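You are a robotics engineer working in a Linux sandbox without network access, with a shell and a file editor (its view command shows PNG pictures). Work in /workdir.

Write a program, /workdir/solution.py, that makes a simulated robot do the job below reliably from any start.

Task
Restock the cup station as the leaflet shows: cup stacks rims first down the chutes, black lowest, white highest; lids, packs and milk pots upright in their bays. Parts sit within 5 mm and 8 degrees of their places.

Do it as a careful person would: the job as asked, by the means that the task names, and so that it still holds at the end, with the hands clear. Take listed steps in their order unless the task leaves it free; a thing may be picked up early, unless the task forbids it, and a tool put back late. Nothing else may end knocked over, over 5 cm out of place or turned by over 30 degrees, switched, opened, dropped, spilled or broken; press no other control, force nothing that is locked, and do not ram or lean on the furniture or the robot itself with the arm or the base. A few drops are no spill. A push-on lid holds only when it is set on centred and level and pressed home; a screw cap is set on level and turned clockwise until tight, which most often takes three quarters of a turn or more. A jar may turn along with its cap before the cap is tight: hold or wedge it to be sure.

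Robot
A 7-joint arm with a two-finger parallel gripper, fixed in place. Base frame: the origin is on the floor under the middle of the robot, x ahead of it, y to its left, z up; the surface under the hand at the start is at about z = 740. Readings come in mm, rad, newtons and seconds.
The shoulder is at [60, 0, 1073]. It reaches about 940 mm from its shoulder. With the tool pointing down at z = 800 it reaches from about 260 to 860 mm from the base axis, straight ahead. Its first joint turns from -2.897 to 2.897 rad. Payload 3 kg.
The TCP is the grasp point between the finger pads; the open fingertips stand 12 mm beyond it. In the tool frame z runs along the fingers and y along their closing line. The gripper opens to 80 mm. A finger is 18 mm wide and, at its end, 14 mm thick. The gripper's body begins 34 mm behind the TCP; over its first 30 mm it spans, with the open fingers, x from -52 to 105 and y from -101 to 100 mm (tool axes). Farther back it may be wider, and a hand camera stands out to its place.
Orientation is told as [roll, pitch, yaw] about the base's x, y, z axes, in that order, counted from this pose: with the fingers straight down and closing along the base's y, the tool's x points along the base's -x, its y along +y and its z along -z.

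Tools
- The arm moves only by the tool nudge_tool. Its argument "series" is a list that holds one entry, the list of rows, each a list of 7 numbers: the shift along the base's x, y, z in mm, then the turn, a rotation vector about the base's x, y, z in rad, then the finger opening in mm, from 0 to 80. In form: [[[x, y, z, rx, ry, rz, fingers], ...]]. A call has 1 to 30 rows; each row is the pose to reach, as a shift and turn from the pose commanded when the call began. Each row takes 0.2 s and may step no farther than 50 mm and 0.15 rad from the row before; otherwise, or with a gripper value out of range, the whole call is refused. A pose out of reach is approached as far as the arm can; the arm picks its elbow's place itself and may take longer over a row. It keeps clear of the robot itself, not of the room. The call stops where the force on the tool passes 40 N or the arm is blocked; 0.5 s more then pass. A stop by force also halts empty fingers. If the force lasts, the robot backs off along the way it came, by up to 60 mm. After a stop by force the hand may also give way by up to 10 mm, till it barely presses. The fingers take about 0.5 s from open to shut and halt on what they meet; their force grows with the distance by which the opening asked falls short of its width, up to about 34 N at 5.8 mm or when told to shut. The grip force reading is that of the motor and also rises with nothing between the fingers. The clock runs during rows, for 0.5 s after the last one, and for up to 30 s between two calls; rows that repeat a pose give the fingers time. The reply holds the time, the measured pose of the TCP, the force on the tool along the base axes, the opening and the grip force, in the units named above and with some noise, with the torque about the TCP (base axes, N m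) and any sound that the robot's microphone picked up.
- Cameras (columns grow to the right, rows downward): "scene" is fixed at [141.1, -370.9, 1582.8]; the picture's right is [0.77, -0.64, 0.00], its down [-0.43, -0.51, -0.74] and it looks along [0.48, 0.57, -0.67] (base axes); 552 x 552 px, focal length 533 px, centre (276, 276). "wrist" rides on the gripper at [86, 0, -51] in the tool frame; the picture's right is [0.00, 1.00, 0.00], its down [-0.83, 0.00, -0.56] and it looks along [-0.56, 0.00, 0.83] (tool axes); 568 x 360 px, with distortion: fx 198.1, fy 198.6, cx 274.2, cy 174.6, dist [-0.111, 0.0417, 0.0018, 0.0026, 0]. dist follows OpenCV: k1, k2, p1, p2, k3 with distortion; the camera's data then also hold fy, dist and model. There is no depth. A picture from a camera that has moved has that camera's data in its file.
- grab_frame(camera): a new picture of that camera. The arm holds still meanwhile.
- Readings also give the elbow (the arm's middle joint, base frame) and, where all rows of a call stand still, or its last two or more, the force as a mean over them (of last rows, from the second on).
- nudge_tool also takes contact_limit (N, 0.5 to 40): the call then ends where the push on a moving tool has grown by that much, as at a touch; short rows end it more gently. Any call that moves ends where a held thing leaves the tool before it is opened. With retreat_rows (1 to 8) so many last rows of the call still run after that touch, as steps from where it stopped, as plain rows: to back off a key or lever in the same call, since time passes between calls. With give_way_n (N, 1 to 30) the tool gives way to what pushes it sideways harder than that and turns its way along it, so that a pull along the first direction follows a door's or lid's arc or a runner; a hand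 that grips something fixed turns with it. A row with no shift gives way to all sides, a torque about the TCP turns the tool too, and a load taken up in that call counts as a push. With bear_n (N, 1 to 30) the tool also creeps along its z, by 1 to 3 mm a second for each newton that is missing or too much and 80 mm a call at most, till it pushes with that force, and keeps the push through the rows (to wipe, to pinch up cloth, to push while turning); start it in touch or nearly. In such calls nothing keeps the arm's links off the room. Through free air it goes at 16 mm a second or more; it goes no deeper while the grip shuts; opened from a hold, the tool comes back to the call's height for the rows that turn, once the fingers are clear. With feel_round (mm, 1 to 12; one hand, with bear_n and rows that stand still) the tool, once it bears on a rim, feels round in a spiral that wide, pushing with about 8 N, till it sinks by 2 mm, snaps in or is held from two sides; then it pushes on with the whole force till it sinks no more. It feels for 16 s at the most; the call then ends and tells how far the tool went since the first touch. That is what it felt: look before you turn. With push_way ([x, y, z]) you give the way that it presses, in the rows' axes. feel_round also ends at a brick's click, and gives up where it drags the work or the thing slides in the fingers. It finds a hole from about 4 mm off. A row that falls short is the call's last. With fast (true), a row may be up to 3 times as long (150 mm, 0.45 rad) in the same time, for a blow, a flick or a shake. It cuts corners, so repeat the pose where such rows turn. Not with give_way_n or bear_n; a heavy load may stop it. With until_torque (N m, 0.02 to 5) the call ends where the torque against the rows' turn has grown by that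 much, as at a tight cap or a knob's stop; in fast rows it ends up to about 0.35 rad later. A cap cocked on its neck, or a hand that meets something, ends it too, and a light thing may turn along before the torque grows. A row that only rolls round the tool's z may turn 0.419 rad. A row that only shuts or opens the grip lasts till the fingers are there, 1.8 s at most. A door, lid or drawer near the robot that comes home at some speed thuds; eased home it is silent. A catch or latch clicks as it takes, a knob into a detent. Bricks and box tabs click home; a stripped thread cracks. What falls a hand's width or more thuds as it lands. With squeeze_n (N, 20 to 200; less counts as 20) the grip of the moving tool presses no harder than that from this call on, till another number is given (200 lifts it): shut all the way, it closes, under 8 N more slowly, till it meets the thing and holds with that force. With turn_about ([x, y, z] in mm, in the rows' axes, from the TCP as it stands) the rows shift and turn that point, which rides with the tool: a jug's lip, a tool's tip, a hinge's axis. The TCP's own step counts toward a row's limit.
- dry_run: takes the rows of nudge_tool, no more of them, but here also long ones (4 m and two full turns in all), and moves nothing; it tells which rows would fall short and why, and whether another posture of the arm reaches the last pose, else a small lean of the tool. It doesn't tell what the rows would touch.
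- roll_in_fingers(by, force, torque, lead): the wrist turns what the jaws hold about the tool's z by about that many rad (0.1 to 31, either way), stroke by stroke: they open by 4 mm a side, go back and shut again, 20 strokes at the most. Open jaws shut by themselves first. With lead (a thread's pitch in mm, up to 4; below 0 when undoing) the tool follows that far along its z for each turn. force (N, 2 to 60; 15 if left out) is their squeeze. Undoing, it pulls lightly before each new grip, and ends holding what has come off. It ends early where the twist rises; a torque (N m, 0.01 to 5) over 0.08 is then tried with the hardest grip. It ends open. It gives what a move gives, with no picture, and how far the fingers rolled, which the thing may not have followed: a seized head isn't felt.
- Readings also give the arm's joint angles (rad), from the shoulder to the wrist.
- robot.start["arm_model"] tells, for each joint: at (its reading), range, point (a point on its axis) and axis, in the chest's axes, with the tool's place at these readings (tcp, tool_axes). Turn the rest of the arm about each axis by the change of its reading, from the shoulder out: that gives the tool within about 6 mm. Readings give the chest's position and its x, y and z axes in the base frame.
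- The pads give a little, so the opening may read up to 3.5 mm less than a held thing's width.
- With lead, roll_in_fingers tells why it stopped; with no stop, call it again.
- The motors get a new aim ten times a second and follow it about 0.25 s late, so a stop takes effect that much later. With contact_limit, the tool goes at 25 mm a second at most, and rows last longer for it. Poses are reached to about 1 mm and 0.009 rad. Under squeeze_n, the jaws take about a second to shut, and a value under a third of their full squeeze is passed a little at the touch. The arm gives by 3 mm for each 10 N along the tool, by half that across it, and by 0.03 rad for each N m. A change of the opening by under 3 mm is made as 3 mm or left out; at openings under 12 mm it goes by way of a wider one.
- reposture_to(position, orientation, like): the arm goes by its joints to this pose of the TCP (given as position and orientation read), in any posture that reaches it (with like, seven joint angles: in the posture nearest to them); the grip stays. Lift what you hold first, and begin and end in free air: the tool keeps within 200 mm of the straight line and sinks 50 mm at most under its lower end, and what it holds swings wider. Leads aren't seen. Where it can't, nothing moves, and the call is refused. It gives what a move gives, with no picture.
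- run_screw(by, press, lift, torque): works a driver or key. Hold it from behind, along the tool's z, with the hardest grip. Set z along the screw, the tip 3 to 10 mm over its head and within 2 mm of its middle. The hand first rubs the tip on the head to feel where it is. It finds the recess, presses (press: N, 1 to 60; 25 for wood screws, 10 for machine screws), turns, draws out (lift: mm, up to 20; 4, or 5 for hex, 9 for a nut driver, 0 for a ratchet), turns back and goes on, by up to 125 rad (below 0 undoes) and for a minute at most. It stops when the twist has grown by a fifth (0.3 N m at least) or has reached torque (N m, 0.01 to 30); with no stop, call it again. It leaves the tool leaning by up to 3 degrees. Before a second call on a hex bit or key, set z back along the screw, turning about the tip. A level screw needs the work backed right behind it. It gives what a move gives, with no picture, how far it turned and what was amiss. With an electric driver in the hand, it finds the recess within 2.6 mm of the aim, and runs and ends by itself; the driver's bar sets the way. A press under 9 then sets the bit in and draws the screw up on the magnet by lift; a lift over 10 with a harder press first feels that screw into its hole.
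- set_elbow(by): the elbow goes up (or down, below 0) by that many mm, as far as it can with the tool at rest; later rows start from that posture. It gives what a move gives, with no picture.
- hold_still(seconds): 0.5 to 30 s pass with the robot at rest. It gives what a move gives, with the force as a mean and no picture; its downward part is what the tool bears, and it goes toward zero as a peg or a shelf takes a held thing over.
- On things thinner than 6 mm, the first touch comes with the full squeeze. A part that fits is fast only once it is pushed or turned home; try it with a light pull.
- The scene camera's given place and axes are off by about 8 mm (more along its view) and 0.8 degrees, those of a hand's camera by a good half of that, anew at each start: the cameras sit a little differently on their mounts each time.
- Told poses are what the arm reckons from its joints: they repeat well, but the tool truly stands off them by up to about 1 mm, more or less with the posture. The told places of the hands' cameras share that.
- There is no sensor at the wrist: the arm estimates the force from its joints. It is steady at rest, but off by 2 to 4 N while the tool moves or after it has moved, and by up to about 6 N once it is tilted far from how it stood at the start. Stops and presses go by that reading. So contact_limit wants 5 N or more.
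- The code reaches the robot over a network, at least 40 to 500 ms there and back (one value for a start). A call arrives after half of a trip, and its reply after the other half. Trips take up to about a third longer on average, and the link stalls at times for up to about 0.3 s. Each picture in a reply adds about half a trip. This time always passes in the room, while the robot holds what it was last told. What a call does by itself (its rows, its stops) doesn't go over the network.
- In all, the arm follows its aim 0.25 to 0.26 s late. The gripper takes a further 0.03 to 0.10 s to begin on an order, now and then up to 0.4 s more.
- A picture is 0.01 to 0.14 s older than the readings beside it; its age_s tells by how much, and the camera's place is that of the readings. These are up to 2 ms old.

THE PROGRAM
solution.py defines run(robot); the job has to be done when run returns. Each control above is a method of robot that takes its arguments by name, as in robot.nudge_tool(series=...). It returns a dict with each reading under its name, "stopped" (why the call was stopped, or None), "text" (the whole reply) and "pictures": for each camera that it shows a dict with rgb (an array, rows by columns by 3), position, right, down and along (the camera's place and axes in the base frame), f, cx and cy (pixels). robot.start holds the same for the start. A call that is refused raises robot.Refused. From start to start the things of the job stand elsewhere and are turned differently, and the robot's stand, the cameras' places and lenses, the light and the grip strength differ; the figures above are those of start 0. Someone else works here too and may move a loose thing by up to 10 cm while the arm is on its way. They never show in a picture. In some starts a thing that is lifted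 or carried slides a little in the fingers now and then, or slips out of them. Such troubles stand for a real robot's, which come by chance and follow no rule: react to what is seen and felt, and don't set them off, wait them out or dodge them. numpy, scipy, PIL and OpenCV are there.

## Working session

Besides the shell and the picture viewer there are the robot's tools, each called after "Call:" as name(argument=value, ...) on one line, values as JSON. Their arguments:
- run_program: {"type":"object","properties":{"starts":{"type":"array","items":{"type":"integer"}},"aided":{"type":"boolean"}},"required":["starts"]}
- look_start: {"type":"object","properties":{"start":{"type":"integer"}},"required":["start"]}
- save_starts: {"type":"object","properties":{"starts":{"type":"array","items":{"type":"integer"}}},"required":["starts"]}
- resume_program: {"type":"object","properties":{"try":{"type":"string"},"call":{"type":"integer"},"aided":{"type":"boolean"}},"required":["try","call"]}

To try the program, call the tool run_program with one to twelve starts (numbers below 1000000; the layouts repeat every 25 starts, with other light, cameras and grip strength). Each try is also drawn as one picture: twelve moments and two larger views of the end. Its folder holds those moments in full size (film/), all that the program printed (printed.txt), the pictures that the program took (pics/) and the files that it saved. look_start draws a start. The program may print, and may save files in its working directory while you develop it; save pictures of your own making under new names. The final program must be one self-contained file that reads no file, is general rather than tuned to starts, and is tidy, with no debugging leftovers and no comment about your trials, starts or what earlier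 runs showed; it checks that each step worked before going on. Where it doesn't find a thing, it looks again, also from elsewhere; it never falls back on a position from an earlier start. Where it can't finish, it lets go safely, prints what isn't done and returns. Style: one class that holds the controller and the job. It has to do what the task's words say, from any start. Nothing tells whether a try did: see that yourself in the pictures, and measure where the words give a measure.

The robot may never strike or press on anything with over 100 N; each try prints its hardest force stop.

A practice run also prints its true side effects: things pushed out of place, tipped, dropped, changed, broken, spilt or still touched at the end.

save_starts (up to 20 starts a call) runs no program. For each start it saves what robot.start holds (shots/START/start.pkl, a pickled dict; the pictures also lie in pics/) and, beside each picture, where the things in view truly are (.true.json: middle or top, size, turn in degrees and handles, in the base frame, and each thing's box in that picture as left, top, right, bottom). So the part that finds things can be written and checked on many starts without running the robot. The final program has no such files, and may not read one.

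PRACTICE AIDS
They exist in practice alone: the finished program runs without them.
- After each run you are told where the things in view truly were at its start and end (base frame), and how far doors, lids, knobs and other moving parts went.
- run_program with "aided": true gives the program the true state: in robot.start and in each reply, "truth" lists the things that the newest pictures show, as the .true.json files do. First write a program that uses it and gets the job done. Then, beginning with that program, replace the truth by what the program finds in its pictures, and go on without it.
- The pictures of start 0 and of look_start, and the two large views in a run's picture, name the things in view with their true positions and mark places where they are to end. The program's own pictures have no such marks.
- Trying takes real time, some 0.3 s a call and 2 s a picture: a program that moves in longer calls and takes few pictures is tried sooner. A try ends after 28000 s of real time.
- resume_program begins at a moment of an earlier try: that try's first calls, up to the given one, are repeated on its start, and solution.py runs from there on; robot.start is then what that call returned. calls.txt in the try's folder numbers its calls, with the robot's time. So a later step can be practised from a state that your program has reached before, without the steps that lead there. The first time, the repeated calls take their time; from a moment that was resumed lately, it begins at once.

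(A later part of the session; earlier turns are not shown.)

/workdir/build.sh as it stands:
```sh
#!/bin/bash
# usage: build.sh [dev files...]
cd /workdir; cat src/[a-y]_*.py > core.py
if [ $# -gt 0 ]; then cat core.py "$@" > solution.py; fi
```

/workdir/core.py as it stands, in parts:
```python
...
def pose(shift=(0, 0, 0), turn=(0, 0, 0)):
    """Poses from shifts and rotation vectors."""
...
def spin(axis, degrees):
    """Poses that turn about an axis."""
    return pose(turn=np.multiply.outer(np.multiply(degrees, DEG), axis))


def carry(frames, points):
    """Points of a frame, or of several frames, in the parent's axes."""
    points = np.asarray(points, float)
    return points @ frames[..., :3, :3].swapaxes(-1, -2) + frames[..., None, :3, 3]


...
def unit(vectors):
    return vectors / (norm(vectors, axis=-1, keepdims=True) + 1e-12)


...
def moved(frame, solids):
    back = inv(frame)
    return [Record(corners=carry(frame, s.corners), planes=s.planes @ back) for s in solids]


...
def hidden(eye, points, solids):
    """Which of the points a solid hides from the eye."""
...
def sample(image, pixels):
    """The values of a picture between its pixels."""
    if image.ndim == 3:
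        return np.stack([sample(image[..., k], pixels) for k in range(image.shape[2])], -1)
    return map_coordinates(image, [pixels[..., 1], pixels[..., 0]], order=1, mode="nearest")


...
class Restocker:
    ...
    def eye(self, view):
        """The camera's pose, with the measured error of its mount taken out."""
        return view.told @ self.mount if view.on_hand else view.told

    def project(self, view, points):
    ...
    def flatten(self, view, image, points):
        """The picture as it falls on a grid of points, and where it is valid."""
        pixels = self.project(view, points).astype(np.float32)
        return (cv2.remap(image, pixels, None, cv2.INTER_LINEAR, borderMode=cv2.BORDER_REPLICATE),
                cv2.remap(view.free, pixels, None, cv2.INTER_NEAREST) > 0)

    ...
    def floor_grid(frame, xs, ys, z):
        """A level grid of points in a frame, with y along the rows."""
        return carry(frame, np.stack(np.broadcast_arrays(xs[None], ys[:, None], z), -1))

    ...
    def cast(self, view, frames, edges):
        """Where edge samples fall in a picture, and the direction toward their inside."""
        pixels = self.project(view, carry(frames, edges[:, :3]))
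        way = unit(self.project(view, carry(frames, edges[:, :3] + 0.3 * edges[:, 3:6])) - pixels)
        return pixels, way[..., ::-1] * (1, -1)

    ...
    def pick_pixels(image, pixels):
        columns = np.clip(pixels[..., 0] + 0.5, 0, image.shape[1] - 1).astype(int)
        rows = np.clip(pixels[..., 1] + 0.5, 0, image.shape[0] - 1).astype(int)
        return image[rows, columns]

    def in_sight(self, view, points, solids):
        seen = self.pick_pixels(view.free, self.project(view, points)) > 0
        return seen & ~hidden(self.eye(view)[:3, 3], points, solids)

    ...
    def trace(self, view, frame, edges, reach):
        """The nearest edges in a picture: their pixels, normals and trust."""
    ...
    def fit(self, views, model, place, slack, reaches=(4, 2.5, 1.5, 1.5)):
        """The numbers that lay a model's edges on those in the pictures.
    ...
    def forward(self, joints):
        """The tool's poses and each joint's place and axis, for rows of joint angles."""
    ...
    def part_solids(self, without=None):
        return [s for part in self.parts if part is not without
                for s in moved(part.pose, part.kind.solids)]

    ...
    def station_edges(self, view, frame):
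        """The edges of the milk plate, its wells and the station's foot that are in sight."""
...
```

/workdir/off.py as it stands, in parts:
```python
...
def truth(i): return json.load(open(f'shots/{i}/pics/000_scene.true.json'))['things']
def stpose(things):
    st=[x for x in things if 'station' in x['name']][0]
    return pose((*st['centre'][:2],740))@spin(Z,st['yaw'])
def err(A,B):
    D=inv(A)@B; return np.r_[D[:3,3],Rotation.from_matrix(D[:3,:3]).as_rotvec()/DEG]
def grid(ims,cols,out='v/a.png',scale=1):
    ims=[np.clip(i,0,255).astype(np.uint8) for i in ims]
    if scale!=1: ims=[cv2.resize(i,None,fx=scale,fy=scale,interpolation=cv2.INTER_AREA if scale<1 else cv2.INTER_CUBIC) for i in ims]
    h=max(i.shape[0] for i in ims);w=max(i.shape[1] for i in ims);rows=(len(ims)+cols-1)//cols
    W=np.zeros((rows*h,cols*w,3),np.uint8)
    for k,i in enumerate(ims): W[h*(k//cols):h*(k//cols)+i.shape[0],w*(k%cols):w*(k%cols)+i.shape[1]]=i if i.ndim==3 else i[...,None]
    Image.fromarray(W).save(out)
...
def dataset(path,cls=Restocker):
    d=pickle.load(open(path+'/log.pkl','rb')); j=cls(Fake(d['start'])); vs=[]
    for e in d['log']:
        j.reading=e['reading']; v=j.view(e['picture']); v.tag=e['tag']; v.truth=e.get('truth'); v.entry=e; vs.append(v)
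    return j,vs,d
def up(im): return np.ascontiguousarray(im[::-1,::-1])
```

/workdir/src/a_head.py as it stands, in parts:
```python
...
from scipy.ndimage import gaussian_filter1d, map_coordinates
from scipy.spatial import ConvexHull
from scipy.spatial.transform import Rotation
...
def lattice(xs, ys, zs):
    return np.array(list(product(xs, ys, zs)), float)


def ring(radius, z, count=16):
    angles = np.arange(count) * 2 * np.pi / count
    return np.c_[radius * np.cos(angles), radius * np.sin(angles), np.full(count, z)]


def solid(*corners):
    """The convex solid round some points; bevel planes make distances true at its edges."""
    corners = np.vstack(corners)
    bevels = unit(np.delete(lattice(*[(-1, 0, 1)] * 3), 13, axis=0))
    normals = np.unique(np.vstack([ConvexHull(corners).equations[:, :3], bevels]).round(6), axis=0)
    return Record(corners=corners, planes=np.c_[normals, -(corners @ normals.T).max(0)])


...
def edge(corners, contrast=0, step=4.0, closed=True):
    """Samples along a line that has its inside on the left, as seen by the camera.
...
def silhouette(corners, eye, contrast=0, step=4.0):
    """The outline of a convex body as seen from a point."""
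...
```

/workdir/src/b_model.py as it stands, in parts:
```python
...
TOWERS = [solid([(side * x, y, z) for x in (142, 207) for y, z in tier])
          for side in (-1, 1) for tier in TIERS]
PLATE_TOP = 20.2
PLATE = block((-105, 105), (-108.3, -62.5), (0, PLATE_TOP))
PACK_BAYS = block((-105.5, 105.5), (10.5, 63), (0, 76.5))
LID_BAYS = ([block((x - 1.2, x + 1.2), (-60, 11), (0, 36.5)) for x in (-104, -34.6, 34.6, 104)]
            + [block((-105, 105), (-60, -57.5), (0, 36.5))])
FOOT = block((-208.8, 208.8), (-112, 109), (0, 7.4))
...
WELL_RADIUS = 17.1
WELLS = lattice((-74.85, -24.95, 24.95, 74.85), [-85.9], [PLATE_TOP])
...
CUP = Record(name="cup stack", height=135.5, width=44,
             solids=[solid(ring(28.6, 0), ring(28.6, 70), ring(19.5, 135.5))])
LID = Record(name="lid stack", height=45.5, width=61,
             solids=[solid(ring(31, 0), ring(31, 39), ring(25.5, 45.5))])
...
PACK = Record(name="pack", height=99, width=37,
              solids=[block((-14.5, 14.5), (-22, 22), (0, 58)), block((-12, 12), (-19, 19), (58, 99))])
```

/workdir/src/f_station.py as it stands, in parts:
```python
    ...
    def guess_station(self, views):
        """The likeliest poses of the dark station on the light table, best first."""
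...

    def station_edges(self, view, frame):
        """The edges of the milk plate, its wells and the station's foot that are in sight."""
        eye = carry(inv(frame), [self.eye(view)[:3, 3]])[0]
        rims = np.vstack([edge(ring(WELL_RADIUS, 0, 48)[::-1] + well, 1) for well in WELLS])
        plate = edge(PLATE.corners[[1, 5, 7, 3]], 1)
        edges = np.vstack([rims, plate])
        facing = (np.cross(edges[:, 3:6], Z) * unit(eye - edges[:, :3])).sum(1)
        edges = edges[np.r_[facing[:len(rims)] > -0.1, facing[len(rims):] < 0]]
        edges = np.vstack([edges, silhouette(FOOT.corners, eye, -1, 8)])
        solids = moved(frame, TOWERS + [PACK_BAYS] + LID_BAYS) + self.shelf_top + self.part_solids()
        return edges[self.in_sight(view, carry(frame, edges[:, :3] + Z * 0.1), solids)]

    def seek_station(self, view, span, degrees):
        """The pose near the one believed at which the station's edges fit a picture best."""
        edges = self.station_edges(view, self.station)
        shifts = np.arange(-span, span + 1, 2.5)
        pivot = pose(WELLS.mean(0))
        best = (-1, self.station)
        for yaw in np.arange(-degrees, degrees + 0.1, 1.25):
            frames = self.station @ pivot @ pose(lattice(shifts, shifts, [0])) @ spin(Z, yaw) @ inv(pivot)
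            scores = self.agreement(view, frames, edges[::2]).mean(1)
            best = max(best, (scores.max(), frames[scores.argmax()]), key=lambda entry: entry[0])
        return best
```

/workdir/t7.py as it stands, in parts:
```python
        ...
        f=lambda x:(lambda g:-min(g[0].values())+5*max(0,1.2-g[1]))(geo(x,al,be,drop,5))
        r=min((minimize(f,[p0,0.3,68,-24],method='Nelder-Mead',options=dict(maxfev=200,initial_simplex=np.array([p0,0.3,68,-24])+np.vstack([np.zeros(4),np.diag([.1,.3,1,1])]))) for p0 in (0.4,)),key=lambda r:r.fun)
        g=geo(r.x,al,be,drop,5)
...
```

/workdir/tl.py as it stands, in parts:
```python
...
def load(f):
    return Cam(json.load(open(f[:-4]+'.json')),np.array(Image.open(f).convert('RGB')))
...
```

```bash
cd /workdir; cat > o8.py <<'E'
from off import *
from scipy.optimize import least_squares
cal=pickle.load(open('cal.pkl','rb'))
for i in (10,7,5,2,9,3,11):
    j,vs,d=dataset(f'runs/009_start{i}'); j.mount,j.station=cal[i]; vs=[v for v in vs if v.tag=='cal']; st=j.station@pose(WELLS.mean(0)); back=pose(-WELLS.mean(0)); obs=[]
    for v in vs:
        pl=lambda x:st@pose(x[:3],x[3:])@back
        x,q=j.fit([v],j.station_edges,pl,[5,5,5,.02,.02,.02],(5,4,3,2,1.5))
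        e=j.station_edges(v,pl(x)); px,n,t=j.trace(v,pl(x),e,1.5); k=t>.6; obs.append((v,e[k,:3],px[k],n[k],v.told.copy(),np.array(v.entry['reading']['joint angles']),v.focus.copy(),v.centre.copy(),np.array(v.lens)))
    def run(name,sl):
        sl=np.array(sl,float)
        def res(u):
            x=u*sl; j.mount=pose(x[:3],x[3:6]); f=st@pose(x[6:9],x[9:12])@back; out=[]
            for v,P,px,n,told,q,fo,ce,le in obs:
                T=j.forward(np.array([q,q+x[12:19]]))[0]; v.told=T[1]@inv(T[0])@told; v.focus=fo*(1+x[19]); v.centre=ce+x[20:22]; v.lens=le+[x[22],0,0,0,0]
                out.append(((j.project(v,carry(f,P))-px)*n).sum(1))
            return np.concatenate(out+[u*.5])
        r=least_squares(res,np.zeros(23),loss='soft_l1',f_scale=.4); x=r.x*sl
        print(i,name,'rms %.3f'%np.sqrt(np.mean(np.minimum(r.fun[:-23]**2,1))),x[:3],(x[3:6]*1e3).round(1),'st',x[6:9],(x[9:12]*1e3).round(1),'q',(x[12:19]*1e3).round(1),x[19:]*[100,1,1,100])
    m=[4,4,4,.01,.01,.01]; o=1e-9
    run('base',m+[10,10,o,o,o,.05]+[o]*11)
    run('st6 ',m+[10,10,3,.01,.01,.05]+[o]*11)
    run('jnt ',m+[10,10,o,o,o,.05]+[.002]*7+[o]*4)
    run('lens',m+[10,10,o,o,o,.05]+[o]*7+[.01,2,2,.01])
E
python3 o8.py
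```

```text
10 base rms 0.526 [-0.36 -1.67  6.5 ] [ -1.2   8.8 -30.2] st [-0.1  -0.37  0.  ] [ 0.   0.  29.8] q [-0.  0. -0. -0.  0.  0. -0.] [0. 0. 0. 0.]
10 st6  rms 0.441 [ 1.05 -1.21  2.92] [ -5.3   0.3 -15.3] st [-0.3  -0.15  3.69] [-2.3 -5.5 12.4] q [-0.  0. -0. -0.  0.  0. -0.] [ 0.  0.  0. -0.]
10 jnt  rms 0.213 [ 0.49 -3.73  5.63] [-8.6 -3.1 -1.6] st [0.79 1.   0.  ] [ -0.    0.  -13.2] q [ 0.   0.4 -6.6  0.6  6.3 -2.5 -0. ] [ 0.  0.  0. -0.]
10 lens rms 0.510 [-0.86 -0.79  7.14] [-12.4   3.  -19. ] st [-0.08 -0.23 -0.  ] [ 0.   0.  17.8] q [ 0. -0.  0.  0.  0.  0.  0.] [-0.57 -0.95  2.82 -0.11]
7 base rms 0.313 [-0.46  2.08 -3.15] [-11.4   7.1   2.7] st [-0.04 -0.05 -0.  ] [-0.   0.   0.8] q [ 0.  0. -0.  0. -0.  0.  0.] [ 0.  0.  0. -0.]
7 st6  rms 0.312 [-0.34  2.11 -2.88] [-10.9   5.1   8.5] st [-0.01 -0.09 -0.19] [-1.8  3.  -5.1] q [ 0. -0.  0. -0.  0.  0.  0.] [ 0.  0.  0. -0.]
7 jnt  rms 0.285 [ 0.22  1.5  -2.09] [-11.8   7.6  -5. ] st [ 1.52  1.27 -0.  ] [0. 0. 5.] q [ 0.  -4.3 -4.2  2.5 -0.6 -0.3 -0.4] [0. 0. 0. 0.]
7 lens rms 0.311 [-0.76  2.13 -3.43] [-10.6   4.9   2.9] st [-0.01 -0.06  0.  ] [-0.   0.   0.5] q [ 0. -0. -0. -0. -0.  0.  0.] [ 0.04 -0.62 -0.13  0.18]
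5 base rms 0.256 [-3.27  0.21 -1.58] [ -0.9  11.3 -10.2] st [-0.1  -0.03 -0.  ] [ 0.   0.  11.7] q [-0.  0.  0. -0. -0.  0.  0.] [0. 0. 0. 0.]
5 st6  rms 0.252 [-3.03  0.34 -1.98] [-0.9 10.  -8.1] st [-0.06 -0.06  0.23] [4.2 0.8 9.3] q [ 0. -0. -0. -0. -0.  0.  0.] [ 0.  0.  0. -0.]
5 jnt  rms 0.226 [-2.62 -0.01 -2.1 ] [-2.4  9.5 -9.1] st [ 1.4  -0.48 -0.  ] [-0.   0.   8.7] q [ 0.  -1.6 -2.3  2.3 -0.6  0.7 -0.6] [ 0.  0.  0. -0.]
5 lens rms 0.251 [-3.64  0.45 -2.91] [ 1.2  8.2 -8.4] st [-0.05 -0.02  0.  ] [-0.   0.   9.4] q [-0. -0.  0.  0.  0.  0.  0.] [ 0.44 -0.78 -0.25  0.17]
2 base rms 0.252 [3.32 1.13 4.96] [-9.8  9.2  2.6] st [-0.1   0.09 -0.  ] [-0.   0.   3.5] q [ 0. -0. -0. -0.  0. -0. -0.] [0. 0. 0. 0.]
2 st6  rms 0.252 [3.34 1.12 4.98] [-9.8  8.8  3.8] st [-0.08  0.07 -0.07] [0.6 0.7 2.4] q [-0.  0.  0.  0. -0. -0.  0.] [0. 0. 0. 0.]
2 jnt  rms 0.223 [3.48 1.13 5.11] [-9.8 10.4 -1.3] st [1.13 0.46 0.  ] [ 0.  -0.   5.7] q [ 0.  -1.1 -3.2  0.7 -1.1  0.7 -0.2] [ 0.  0.  0. -0.]
2 lens rms 0.246 [2.57 1.06 5.22] [-7.1  5.9  3.3] st [-0.04  0.09 -0.  ] [-0.   0.   2.6] q [-0.  0. -0.  0. -0.  0. -0.] [-0.12 -1.15 -0.6   0.25]
9 base rms 0.268 [3.98 0.92 0.15] [-5.5 11.4 11.2] st [-0.02 -0.07 -0.  ] [-0.  -0.  -5.3] q [-0.  0. -0.  0. -0.  0.  0.] [0. 0. 0. 0.]
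9 st6  rms 0.249 [3.56 0.92 0.85] [-4.2 13.1 10.2] st [ 0.01 -0.1  -0.96] [ 5.3  1.  -3.6] q [-0.  0.  0.  0. -0.  0.  0.] [ 0.  0.  0. -0.]
9 jnt  rms 0.249 [4.19 1.35 0.14] [-4.5 12.4  7. ] st [ 0.63 -0.02  0.  ] [ 0.  0. -0.] q [ 0.   0.  -0.7  0.2 -1.8  0.7 -0. ] [0. 0. 0. 0.]
9 lens rms 0.257 [ 3.25  0.76 -0.44] [ 1.6  8.1 13.5] st [ 0.05 -0.11 -0.  ] [-0.  -0.  -7.7] q [ 0.  0.  0.  0. -0.  0.  0.] [ 0.25 -1.06 -1.54  0.37]
3 base rms 0.235 [4.36 1.   3.66] [ 5.8  8.7 11.1] st [-0.04 -0.04  0.  ] [ 0.  -0.  -5.6] q [ 0.  0. -0. -0.  0.  0.  0.] [0. 0. 0. 0.]
3 st6  rms 0.232 [4.2  1.04 3.35] [ 5.7 10.2  7.7] st [-0.1  -0.01  0.18] [ 2.6 -2.2 -2.2] q [-0. -0. -0.  0. -0.  0.  0.] [0. 0. 0. 0.]
3 jnt  rms 0.231 [4.42 0.77 3.3 ] [ 4.7  8.1 12.3] st [0.22 0.08 0.  ] [ 0.   0.  -8.5] q [ 0.   1.4 -1.  -1.1  0.6  0.5  0.1] [0. 0. 0. 0.]
3 lens rms 0.228 [3.63 1.06 3.32] [ 7.9  5.3 12.6] st [ 0.02 -0.07 -0.  ] [-0.   0.  -7.4] q [-0.  0. -0. -0.  0.  0.  0.] [ 0.14 -1.11 -0.37  0.13]
11 base rms 0.247 [ 5.86  5.48 -2.39] [1.7 2.5 0.6] st [ 0.01  0.06 -0.  ] [ 0.  -0.  -2.1] q [ 0.  0.  0. -0.  0. -0. -0.] [0. 0. 0. 0.]
11 st6  rms 0.236 [ 5.62  5.42 -2.38] [  1.9   6.3 -10.1] st [-0.14 -0.24 -0.15] [ 3.2 -5.2  8.6] q [-0.  0. -0. -0.  0.  0.  0.] [ 0.  0.  0. -0.]
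11 jnt  rms 0.231 [ 5.85  5.65 -3.14] [ 0.9  2.4 -0.4] st [-0.92 -0.75  0.  ] [-0.  -0.  -1.3] q [-0.   1.2  0.9  0.   1.   1.4 -0. ] [0. 0. 0. 0.]
11 lens rms 0.242 [ 5.3   5.62 -3.53] [ 2.4 -0.3  0.8] st [0.06 0.05 0.  ] [ 0.  -0.  -2.6] q [-0. -0.  0. -0. -0. -0.  0.] [ 0.34 -0.93 -0.06  0.12]
```

```bash
cd /workdir; python3 - <<'E'
from off import *
grid([up(np.array(Image.open(f'runs/008_start0/pics/{n:03d}_wrist.png').convert('RGB'))**.7*255**.3) for n in (23,28,31,35,66,192)],2,scale=1.6)
E
```

```text
(no output)
```

View /workdir/v/a.png

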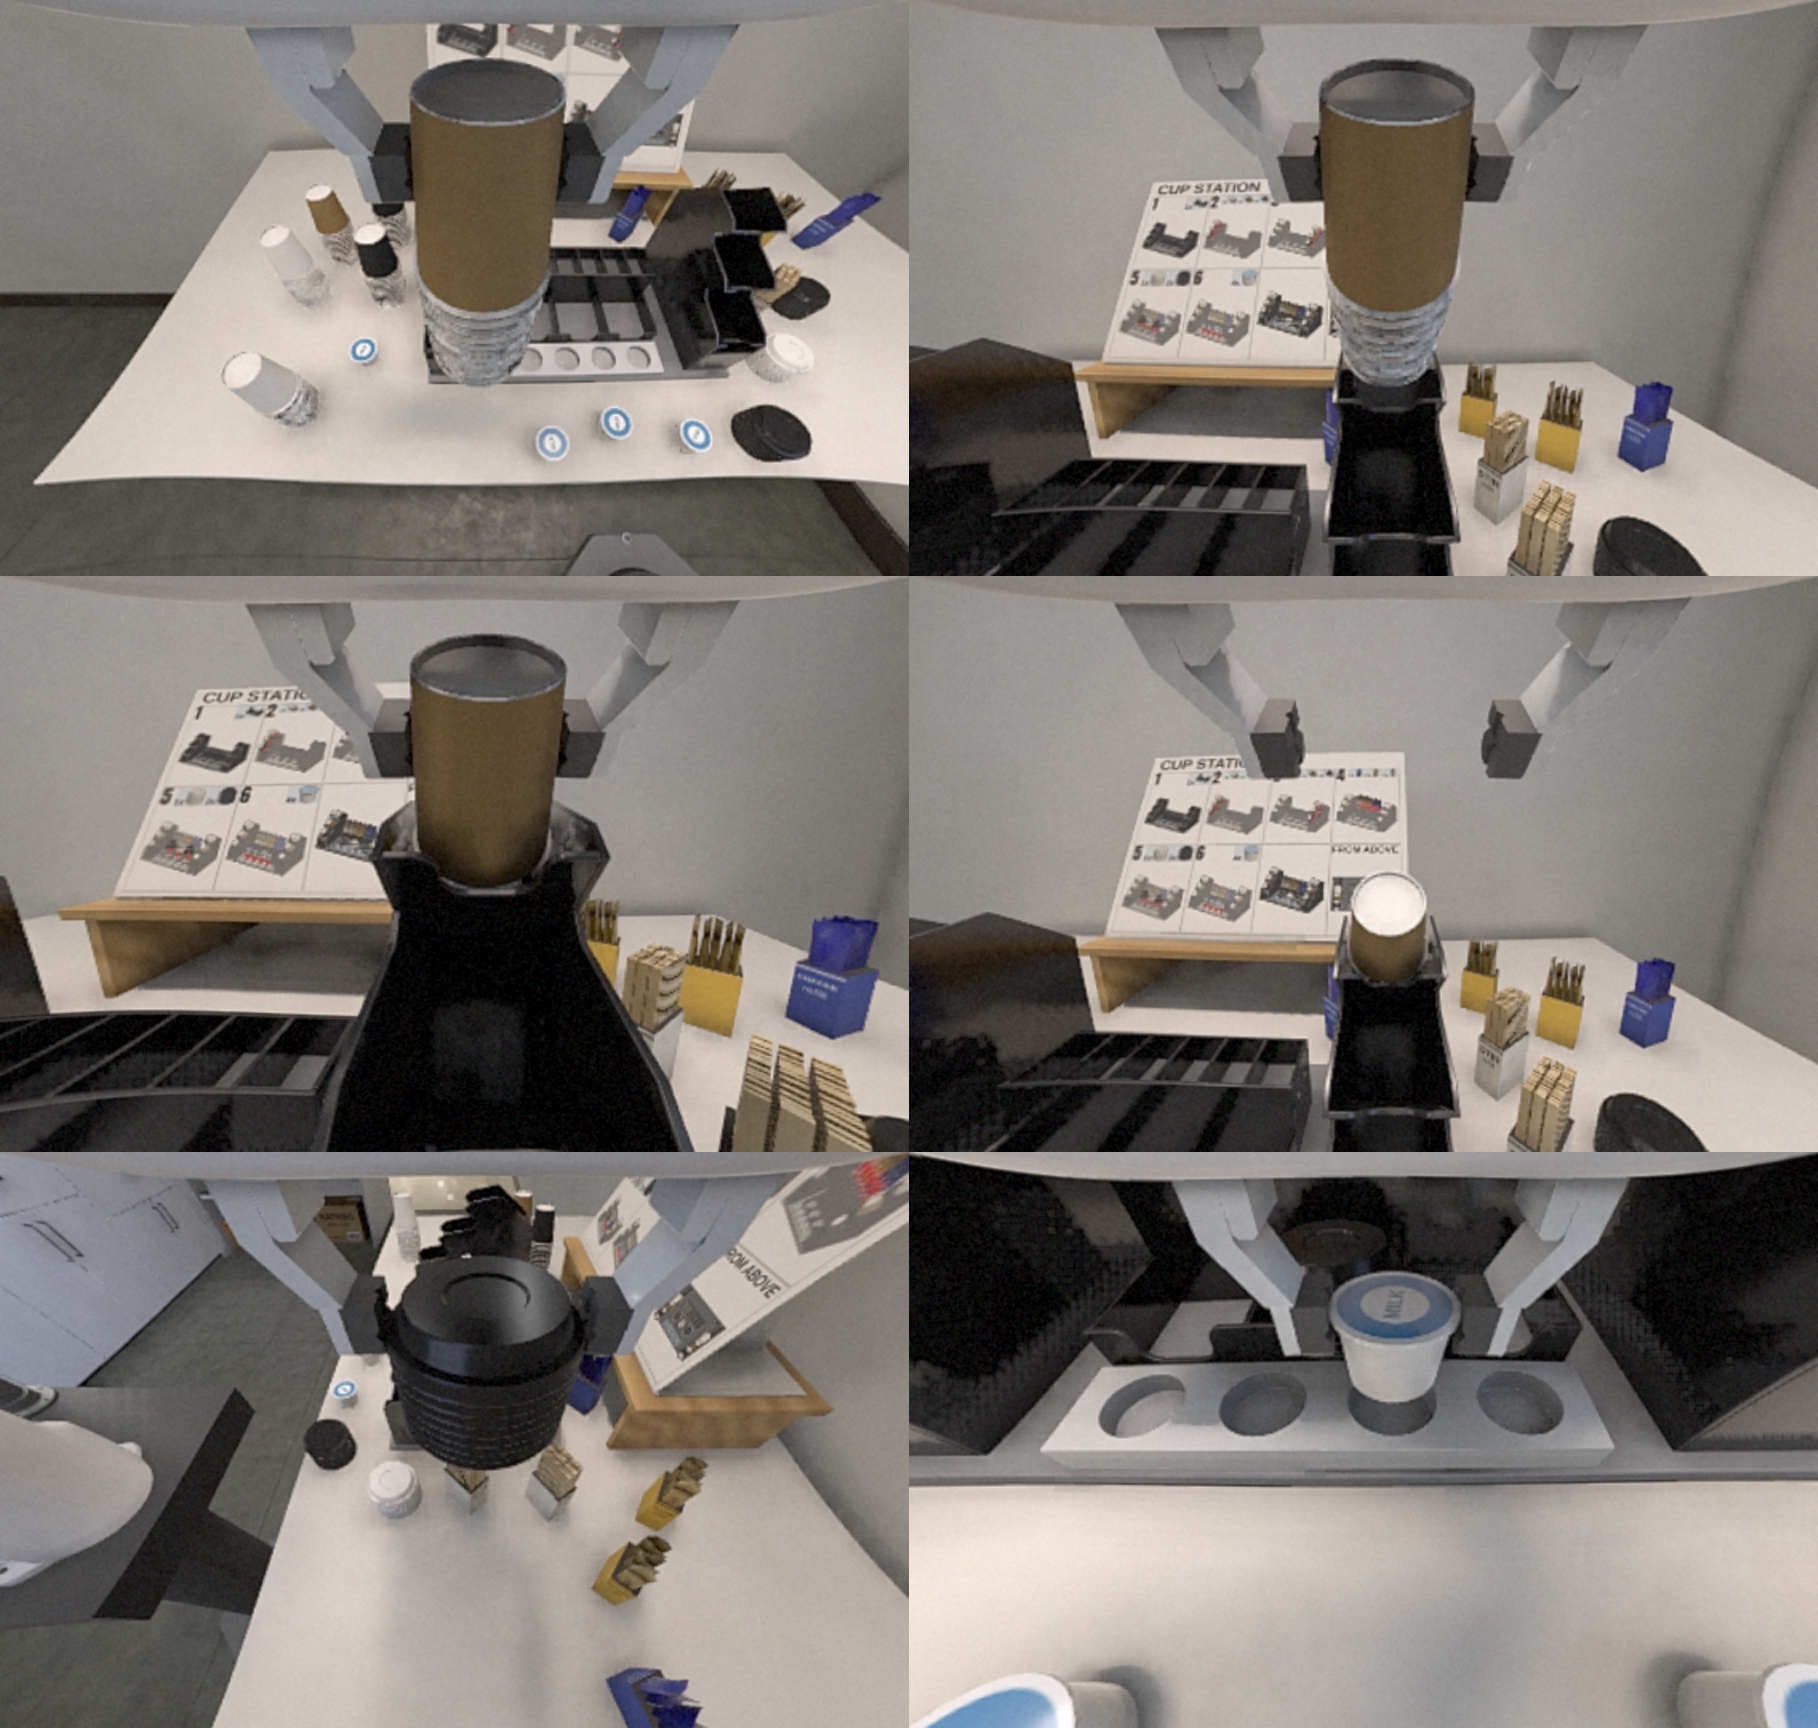

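```bash
cd /workdir; cat > o9.py <<'E'
from off import *
from scipy.optimize import least_squares
from scipy.sparse import lil_matrix
cal=pickle.load(open('cal.pkl','rb')); V=[]
prof=np.array([(-103,8),(-103,82),(-94,91),(-42,99),(-36,106),(-54,129),(-45,138),(5,146),(12,153),(-6,177),(3,185),(54,193),(110,145),(110,8)],float)
for i in (1,2,3,4,5,6,8,9,11,12):
    j,vs,d=dataset(f'runs/009_start{i}'); j.mount,j.station=cal[i]; S0=stpose(truth(i))
    for t in truth(i)[1:]:
        kind=CUP if 'cup' in t['name'] else LID if 'lid' in t['name'] else PACK
        j.parts.append(Record(kind=kind,pose=pose((*t['centre'][:2],740))@spin(Z,t['yaw'])))
    for v in vs:
        if len(j.station_edges(v,j.station))>120: V.append([j,v,np.zeros(6)])
print(len(V))
g0=np.r_[142,207,prof.ravel()]; g=g0.copy(); cnt=np.maximum(3,(norm(np.diff(prof,axis=0),axis=1)/6).astype(int))
def model(g):
    pr=g[2:].reshape(-1,2); out=[]
    for x,sx in ((g[0],-1),(g[1],1),(-g[0],1),(-g[1],-1)):
        for k,n in enumerate(cnt):
            t=(np.arange(n)+.5)/n; a,b=np.r_[x,pr[k]],np.r_[x,pr[k+1]]; w=unit(b-a)
            out.append(np.c_[a+t[:,None]*(b-a),np.tile(np.r_[w,sx,np.cross(X,w),k],(n,1))])
    return np.vstack(out)
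fr=lambda j,x:j.station@pose((0,-50,50))@pose(x[:3],x[3:])@pose((0,50,-50))
sl=np.array([1,1,1,.004,.004,.004])
for reach in (4,3,2,1.5):
    M=model(g); obs=[]
    for j,v,x in V:
        f=fr(j,x); eye=carry(inv(f),[j.eye(v)[:3,3]])[0]; to=eye-M[:,:3]; a=to[:,0]*M[:,6]>0; b=(to*M[:,7:10]).sum(1)>0
        out=M[:,6:7]*X+M[:,7:10]; P=M[:,:3]+2.5*out
        flip=np.sign((np.cross(M[:,3:6],to)*out).sum(1)); E=np.c_[M[:,:3],M[:,3:6]*flip[:,None],-np.ones(len(M))]
        ok=(a!=b)&~hidden(eye,eye+4*(P-eye),TOWERS+[PACK_BAYS])&j.in_sight(v,carry(f,P),j.part_solids())
        px,n,t=j.trace(v,f,E,reach); k=np.flatnonzero(ok&(t>.7))
        e=j.station_edges(v,f); p2,n2,t2=j.trace(v,f,e,reach); u=t2>.6
        obs.append((k,e[u,:3],np.vstack([px[k],p2[u]]),np.vstack([n[k],n2[u]])))
    G=len(g)
    def res(w):
        M=model(w[:G])
        return np.concatenate([((j.project(v,carry(fr(j,w[G+6*m:][:6]),np.vstack([M[k,:3],P])))-px)*n).sum(1) for m,((j,v,_),(k,P,px,n)) in enumerate(zip(V,obs))]+[(w[G:].reshape(-1,6)/sl).ravel()*.3,(w[:G]-g0)*.05])
    own=np.concatenate([[m]*len(o[2]) for m,o in enumerate(obs)]); J=lil_matrix((len(own)+6*len(V)+G,G+6*len(V)),dtype=int); J[:len(own),:G]=1; J[-G:,:G]=1
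    for m in range(len(V)): J[np.r_[np.flatnonzero(own==m),len(own)+6*m+np.arange(6)],G+6*m:G+6*m+6]=1
    r=least_squares(res,np.concatenate([g]+[x for _,_,x in V]),jac_sparsity=J,loss='cauchy',f_scale=.15*reach+.1,x_scale=np.r_[np.ones(G),np.tile(sl,len(V))],max_nfev=12)
    g=r.x[:G]
    for m in range(len(V)): V[m][2]=r.x[G+6*m:][:6]
    print(g[:2],g[2:].reshape(-1,2).round(1).tolist(),np.median(np.abs(r.fun)))
seg=np.concatenate([np.r_[M[k,10],[-1]*len(P)] for k,P,_,_ in obs]); f=r.fun[:len(seg)]
print([(s,int((seg==s).sum()),round(float(np.median(np.abs(f[seg==s]))),2)) for s in range(-1,13) if (seg==s).any()])
print(np.std([x for _,_,x in V],0)*[1,1,1,1e3,1e3,1e3],np.mean([x for _,_,x in V],0)*[1,1,1,1e3,1e3,1e3])
E
time python3 o9.py
```

```text
101
[141.98 206.11] [[-102.6, 8.0], [-102.2, 81.5], [-93.0, 88.8], [-41.9, 98.9], [-35.7, 105.9], [-53.7, 128.7], [-44.8, 137.0], [4.8, 145.8], [12.3, 153.7], [-6.0, 176.7], [3.2, 185.1], [53.3, 193.4], [109.7, 146.6], [109.4, 8.0]] 0.17682649530374556
[141.5  206.19] [[-102.6, 8.0], [-102.2, 81.2], [-92.6, 88.8], [-41.9, 98.8], [-35.4, 105.9], [-53.7, 128.6], [-44.6, 136.9], [4.8, 146.0], [12.7, 154.2], [-6.1, 176.5], [3.4, 184.9], [52.4, 193.6], [109.3, 147.4], [108.7, 8.0]] 0.1596901703723525
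[141.4  206.19] [[-102.5, 8.0], [-102.3, 81.0], [-92.4, 88.9], [-41.9, 98.7], [-35.3, 105.9], [-53.8, 128.6], [-44.5, 137.0], [4.8, 146.0], [12.9, 154.3], [-6.3, 176.4], [3.4, 184.9], [52.2, 193.6], [109.0, 147.6], [108.8, 8.0]] 0.15316712713743647
[141.37 206.22] [[-102.4, 8.0], [-102.2, 80.9], [-92.3, 89.0], [-41.8, 98.7], [-35.2, 106.0], [-53.8, 128.6], [-44.4, 137.1], [4.7, 146.0], [13.0, 154.4], [-6.5, 176.3], [3.4, 184.9], [52.2, 193.6], [108.8, 147.7], [108.6, 8.0]] 0.14628073763239896
[(-1, 20564, 0.14), (0, 2022, 0.17), (1, 365, 0.23), (2, 804, 0.25), (3, 181, 0.21), (4, 115, 0.34), (5, 215, 0.29), (6, 657, 0.22), (7, 175, 0.22), (8, 205, 0.36), (9, 179, 0.32), (10, 530, 0.18), (11, 779, 0.19), (12, 1795, 0.15)]
[0.5  0.57 0.45 1.04 1.27 0.97] [-0.03  0.06  0.04  0.11  0.24 -0.04]
real	0m39.171s
user	0m42.700s
sys	0m0.946s
```

```bash
cd /workdir; python3 - <<'E'
s=open('/workdir/src/b_model.py').read()
a=s.index('TIERS ='); b=s.index('PLATE_TOP =')
s=s[:a]+'''TOWER_FACES = (-206.2, -141.4, 141.4, 206.2)
TOWER_SIDE = ((-102.4, 8), (-102.2, 81), (-92.4, 89), (-41.8, 98.7), (-35.3, 106),
              (-53.8, 128.6), (-44.5, 137), (4.7, 146), (13, 154.3),
              (-6.4, 176.4), (3.4, 185), (52.2, 193.6), (108.8, 147.7), (108.7, 8))
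TIERS = (TOWER_SIDE[:4] + ((108.7, 99), (108.7, 8)),
         TOWER_SIDE[5:8] + ((108.8, 147.7), (108.7, 50), (12, 50)),
         TOWER_SIDE[9:13] + ((60, 100),))
TOWERS = [solid([(x, y, z) for x in faces for y, z in tier])
          for faces in (TOWER_FACES[:2], TOWER_FACES[2:]) for tier in TIERS]
'''+s[b:]
open('/workdir/src/b_model.py','w').write(s)
s=open('/workdir/src/f_station.py').read()
a=s.index('    def station_edges'); b=s.index('    def seek_station')
s=s[:a]+'''    def station_edges(self, view, frame):
        """The edges of the milk plate and its wells, the foot and the towers that are in sight."""
        eye = carry(inv(frame), [self.eye(view)[:3, 3]])[0]
        rims = np.vstack([edge(ring(WELL_RADIUS, 0, 48)[::-1] + well, 1) for well in WELLS])
        level = np.vstack([rims, edge(PLATE.corners[[1, 5, 7, 3]], 1)])
        facing = (np.cross(level[:, 3:6], Z) * unit(eye - level[:, :3])).sum(1)
        foot = silhouette(FOOT.corners, eye, -1, 8)
        edges = np.vstack([level[np.r_[facing[:len(rims)] > -0.1, facing[len(rims):] < 0]],
                           foot[~hidden(eye, foot[:, :3], [PLATE])]])
        edges = edges[~hidden(eye, edges[:, :3], TOWERS + [PACK_BAYS] + LID_BAYS)]
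        for x, side in zip(TOWER_FACES, (-X, X, -X, X)):
            line = edge([(x, y, z) for y, z in TOWER_SIDE], -1, 6, closed=False)
            rim, toward = np.cross(X, line[:, 3:6]), eye - line[:, :3]
            line[:, 3:6] *= np.sign((np.cross(line[:, 3:6], toward) * (rim + side)).sum(1))[:, None]
            grazed = (toward @ side > 0) != ((toward * rim).sum(1) > 0)
            backed = hidden(eye, eye + 4 * (2.5 * (rim + side) - toward), TOWERS + [PACK_BAYS])
            edges = np.vstack([edges, line[grazed & ~backed]])
        return edges[self.in_sight(view, carry(frame, edges[:, :3]), self.part_solids())]

'''+s[b:]+'''    def calibrate(self, views):
        """Finds the station's pose and the error of the camera's mount together."""
        slack = np.array([4, 4, 4, 0.012, 0.012, 0.012, 10, 10, 0.05])
        marks = np.vstack([WELLS, lattice((-170, 170), [-60], [100])])
        start = self.station

        def place(numbers):
            self.mount = pose(numbers[:3], numbers[3:6])
            self.station = start @ pose((*numbers[6:8], 0), Z * numbers[8])
            return self.station

        def misses(numbers):
            points = carry(place(numbers), marks)
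            return np.concatenate([*((self.project(view, points) - seen).ravel()
                                     for view, seen in sightings), numbers / slack])

        rough = np.zeros(9)
        for span in (25, 10):
            sightings = [(view, self.project(view, carry(self.seek_station(view, span, 1.25)[1], marks)))
                         for view in views]
            rough = least_squares(misses, rough, loss="cauchy", f_scale=2, x_scale=slack).x
            place(rough)
        fine, quality = self.fit(views, self.station_edges, lambda numbers: place(rough + numbers), slack)
        place(rough + fine)
        return quality

'''
open('/workdir/src/f_station.py','w').write(s)
s=open('/workdir/src/a_head.py').read()
s=s.replace("from scipy.spatial import ConvexHull","from scipy.optimize import least_squares\nfrom scipy.spatial import ConvexHull")
open('/workdir/src/a_head.py','w').write(s)
E
./build.sh; cat > o4.py <<'E'
from off import *
out={}; ims=[]
for i in range(1,13):
    j,vs,d=dataset(f'runs/009_start{i}'); p=d['start']['pictures']; j.reading=d['start']; t=time.time()
    j.station=j.guess_station([j.view(p['wrist']),j.view(p['scene'],False)])[0][1]
    s0,j.station=j.seek_station(vs[0],40,7.5)
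    cal=[vs[k] for k in (0,1,2,3,4,5,6,9,10,11,12)]
    q=j.calibrate(cal); x=err(np.eye(4),j.mount)
    print(i,round(s0,2),'q',round(q,2),x[:3],x[3:6]*17.45,err(stpose(truth(i)),j.station)[[0,1,5]],round(time.time()-t,1))
    out[i]=(j.mount,j.station)
    xs,ys=np.arange(-750,750,2.5),np.arange(560,-400,-2.5); L=[]
    for v in vs:
        z=np.where((ys[:,None]>140)&(np.abs(xs)<330),110,0)
        im,ok=j.flatten(v,v.rgb,j.floor_grid(j.station,xs,ys,z)); L.append(np.where(ok[...,None],im,np.nan))
    im=np.nan_to_num(np.nanmedian(L,0))
    for x in range(-700,701,100):
        for y in range(-300,501,100): cv2.circle(im,(int((x+750)/2.5),int((560-y)/2.5)),1,(255,0,0),-1)
    ims.append(im)
pickle.dump(out,open('cal.pkl','wb')); grid(ims,3)
E
python3 o4.py 2>/dev/null
```

```text
1 0.64 q 0.85 [ 2.12  4.84 -0.87] [-1.62  6.02  0.78] [ 0.63  1.21 -0.01] 3.6
2 0.84 q 0.88 [3.82 1.73 5.15] [-7.54  7.9   2.14] [-0.69  1.32  0.05] 3.4
3 0.71 q 0.85 [4.45 1.06 3.53] [ 6.06  7.79 13.56] [-0.05  0.25 -0.28] 3.6
4 0.72 q 0.82 [-4.58  1.71  1.06] [-2.44  6.87 -0.45] [-0.79  0.56  0.3 ] 3.5
5 0.78 q 0.85 [-2.67  0.74 -1.9 ] [ 0.65  7.95 -4.7 ] [-1.03  1.28  0.23] 3.5
6 0.85 q 0.89 [ 3.8  -4.93 -0.69] [-5.24  2.12  1.52] [ 0.01 -0.25 -0.02] 3.4
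7 0.66 q 0.84 [-0.91  3.11 -2.52] [-7.45 10.17 -2.13] [ 0.6  -0.02  0.06] 3.6
8 0.8 q 0.82 [-1.63 -1.61 -1.47] [-2.52  2.51 -0.56] [-0.01 -1.05 -0.05] 3.7
9 0.76 q 0.86 [ 3.6   0.88 -0.03] [-5.48 13.79  7.67] [ 0.01 -0.17 -0.01] 3.6
10 0.67 q 0.68 [-1.17 -2.72  5.73] [-5.59  3.85  4.66] [ 1.85  0.59 -0.15] 3.7
11 0.68 q 0.87 [ 6.21  5.7  -2.31] [2.63 0.12 4.92] [0.41 1.76 0.2 ] 3.3
12 0.78 q 0.89 [1.53 2.64 4.48] [ 4.24 -6.5   3.27] [ 0.6   0.84 -0.04] 3.8
```

View /workdir/v/a.png

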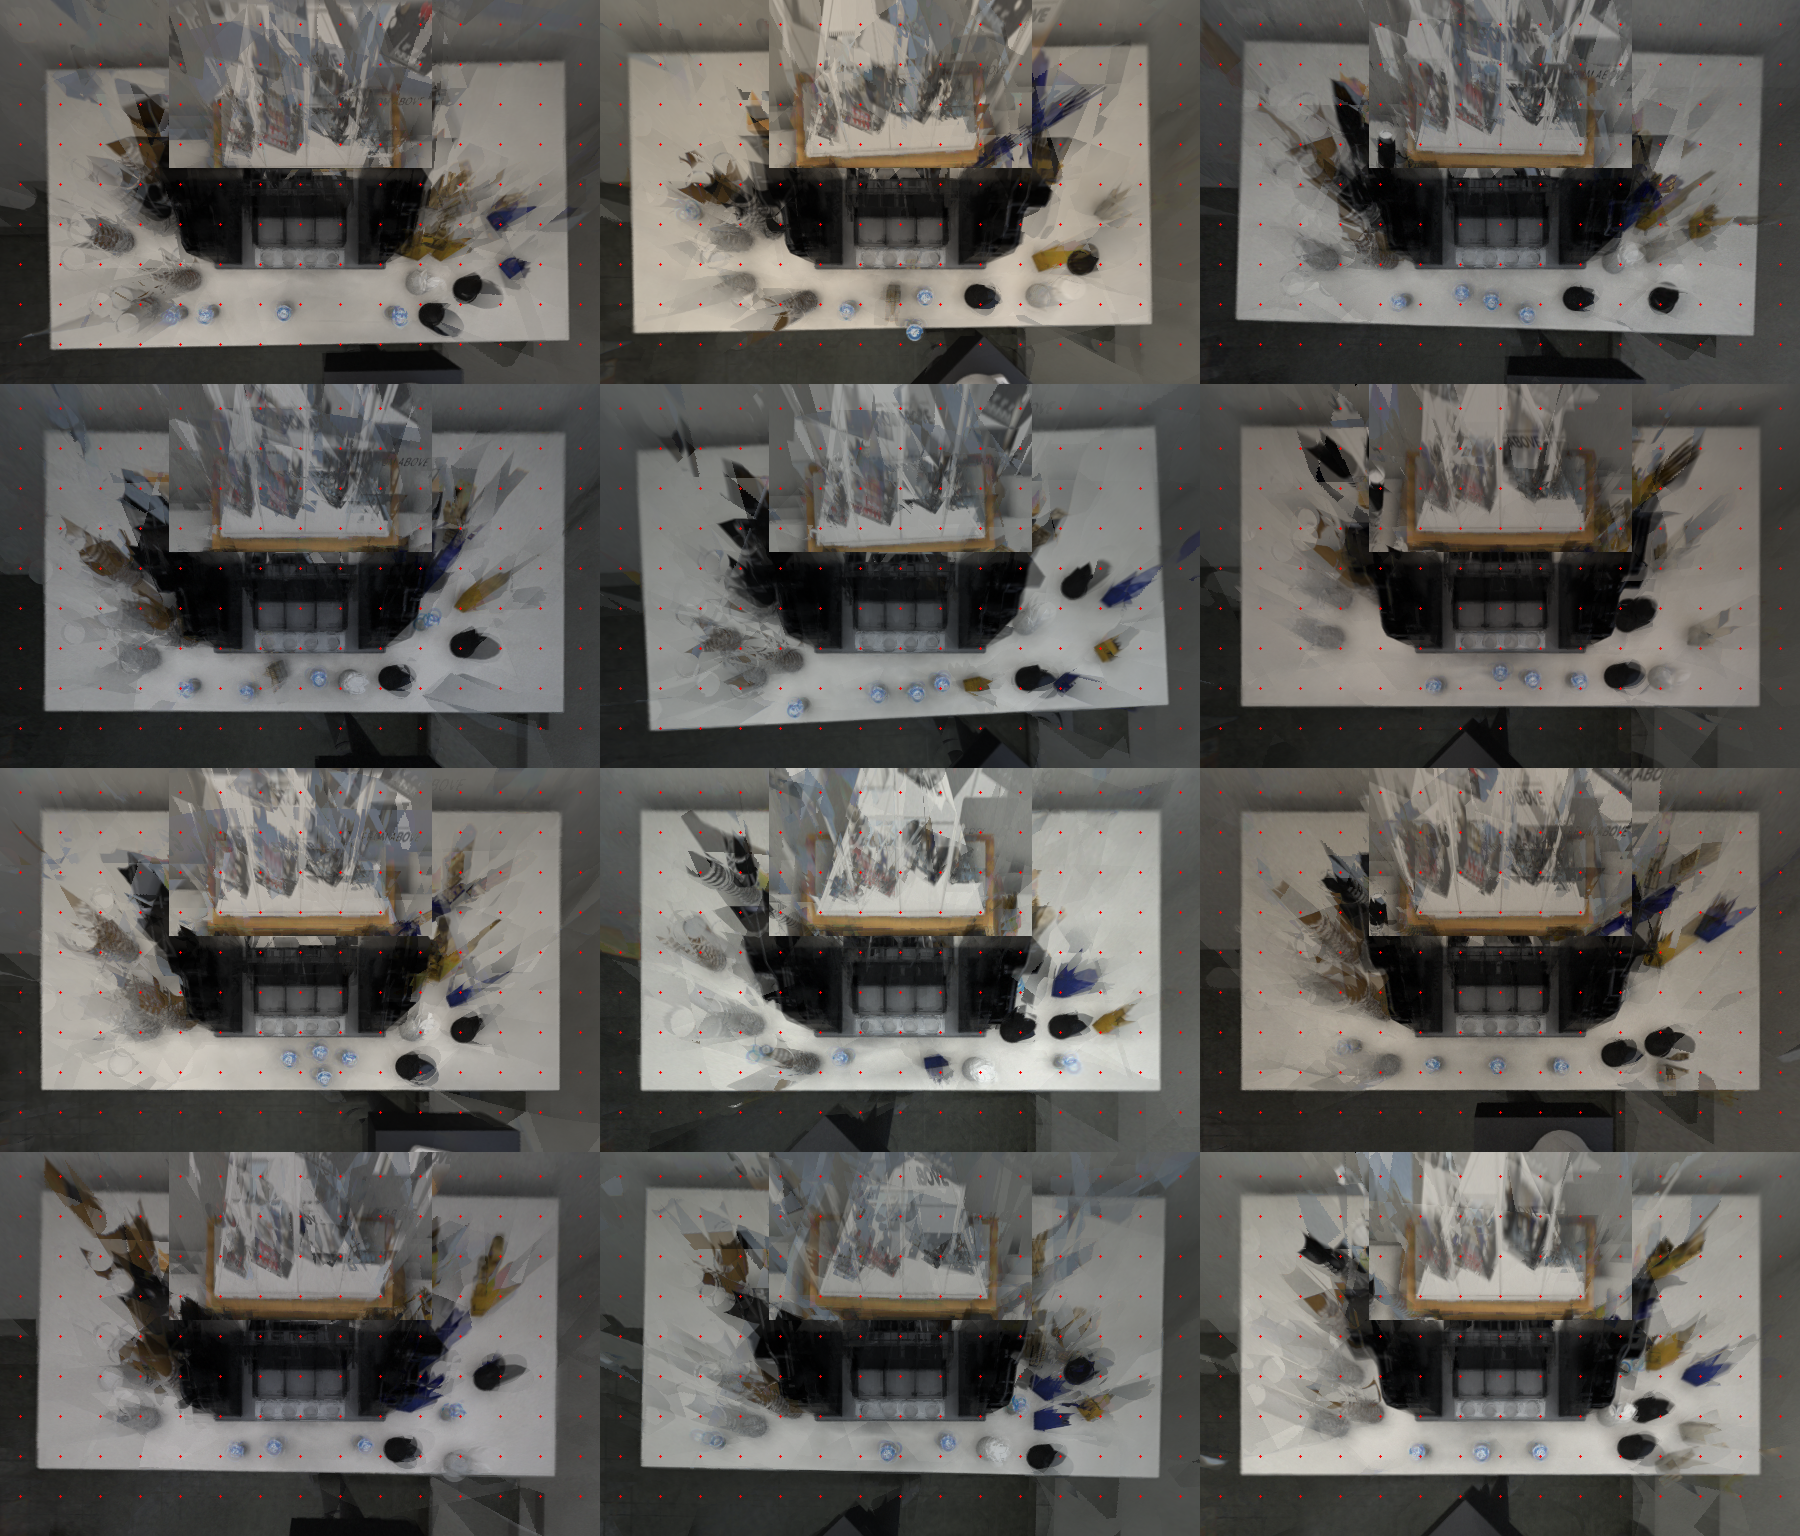

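```bash
cd /workdir; cat > o10.py <<'E'
from off import *
from scipy.optimize import minimize
cal=pickle.load(open('cal.pkl','rb')); ims=[]
for i in (6,5,3,11,9):
    j,vs,d=dataset(f'runs/009_start{i}'); j.mount,j.station=cal[i]
    vs=[v for v in vs if j.in_sight(v,carry(j.station,lattice((-200,0,200),[170],[110])),moved(j.station,TOWERS)).sum()>=1]
    def lines(x):
        dx,yf,yaw,hw,zt,th,ly,lz,ty,tz,lw,lx=x; F=j.station@pose((dx,yf,0))@spin(Z,yaw)
        A=lattice((-hw,hw),(0,230),(zt-th,zt)); L=np.array([(lx-lw,ly,lz),(lx+lw,ly,lz),(lx+lw,ty,tz),(lx-lw,ty,tz)])
        return F,A,L
    def score(x):
        F,A,L=lines(x); s=0
        for v,O in zip(vs,Os):
            eye=carry(inv(F),[j.eye(v)[:3,3]])[0]; e=silhouette(A,eye,1,8); e=e[e[:,1]<150]; p,n=j.cast(v,F,e); ok=j.pick_pixels(v.free,p)
            s+=(np.clip(sample(O,p+1.2*n)-sample(O,p-1.2*n),-10,25)*ok).sum()/len(e)
        return -s/len(vs)
    def score2(x):
        F,A,L=lines(x); s=0
        for v,O in zip(vs,Gs):
            e=edge(L,1,10); p,n=j.cast(v,F,e); ok=j.pick_pixels(v.free,p)
            s+=(np.clip(sample(O,p+1.2*n)-sample(O,p-1.2*n),-10,25)*ok).sum()/len(e)
        return -s/len(vs)
    x=np.array([0,170,0,232,105,14,25,112,195,365,212,0.])
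    for sg in (6,3,1.5,.8):
        Os=[cv2.GaussianBlur(v.rgb[...,0]-v.rgb[...,2],(0,0),sg) for v in vs]; Gs=[cv2.GaussianBlur(v.rgb[...,2],(0,0),sg) for v in vs]
        x[:6]=minimize(lambda u:score(np.r_[u,x[6:]]),x[:6],method='Nelder-Mead',options=dict(maxfev=300,initial_simplex=x[:6]+np.vstack([np.zeros(6),np.diag([1,1,.2,1,1,.4])*sg*2]))).x
        x[6:]=minimize(lambda u:score2(np.r_[x[:6],u]),x[6:],method='Nelder-Mead',options=dict(maxfev=300,initial_simplex=x[6:]+np.vstack([np.zeros(6),np.eye(6)*sg*2]))).x
    print(i,x.round(1),round(score(x),1),round(score2(x),1)); F,A,L=lines(x)
    if i in(6,5):
      for v in (vs[1],vs[-4],vs[-1]):
        im=v.rgb.copy()
        for e in (silhouette(A,carry(inv(F),[j.eye(v)[:3,3]])[0],1,8),edge(L,1,8)):
            for p in j.cast(v,F,e)[0]: cv2.circle(im,tuple(p.round().astype(int).tolist()),0,(255,0,0),-1)
        ims.append(up(im))
grid(ims,3,scale=1.12)
E
time python3 o10.py
```

```text
6 [  0.8 177.2   0.3 225.5 103.3  16.2  20.7 104.6 104.1 251.4 209.7  -0.4] -7.7 -7.8
5 [  1.  148.2   2.8 227.3 102.2  14.5  22.8 103.5 179.3 385.2 210.3   1.2] -7.3 -5.4
3 [ -2.1 162.5  -1.5 227.3 101.6  13.4  21.7 104.2 179.9 381.2 210.1   0.8] -7.8 -5.5
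11 [  7.7 181.4  -1.  225.3 103.9  15.4  21.6 104.6 184.2 385.  209.8  -0.6] -7.8 -5.1
9 [  0.2 176.6   0.2 225.7 103.7  15.9  21.4 104.2 184.4 385.4 209.7   0.1] -8.1 -5.1
real	0m54.939s
user	0m54.859s
sys	0m0.204s
```

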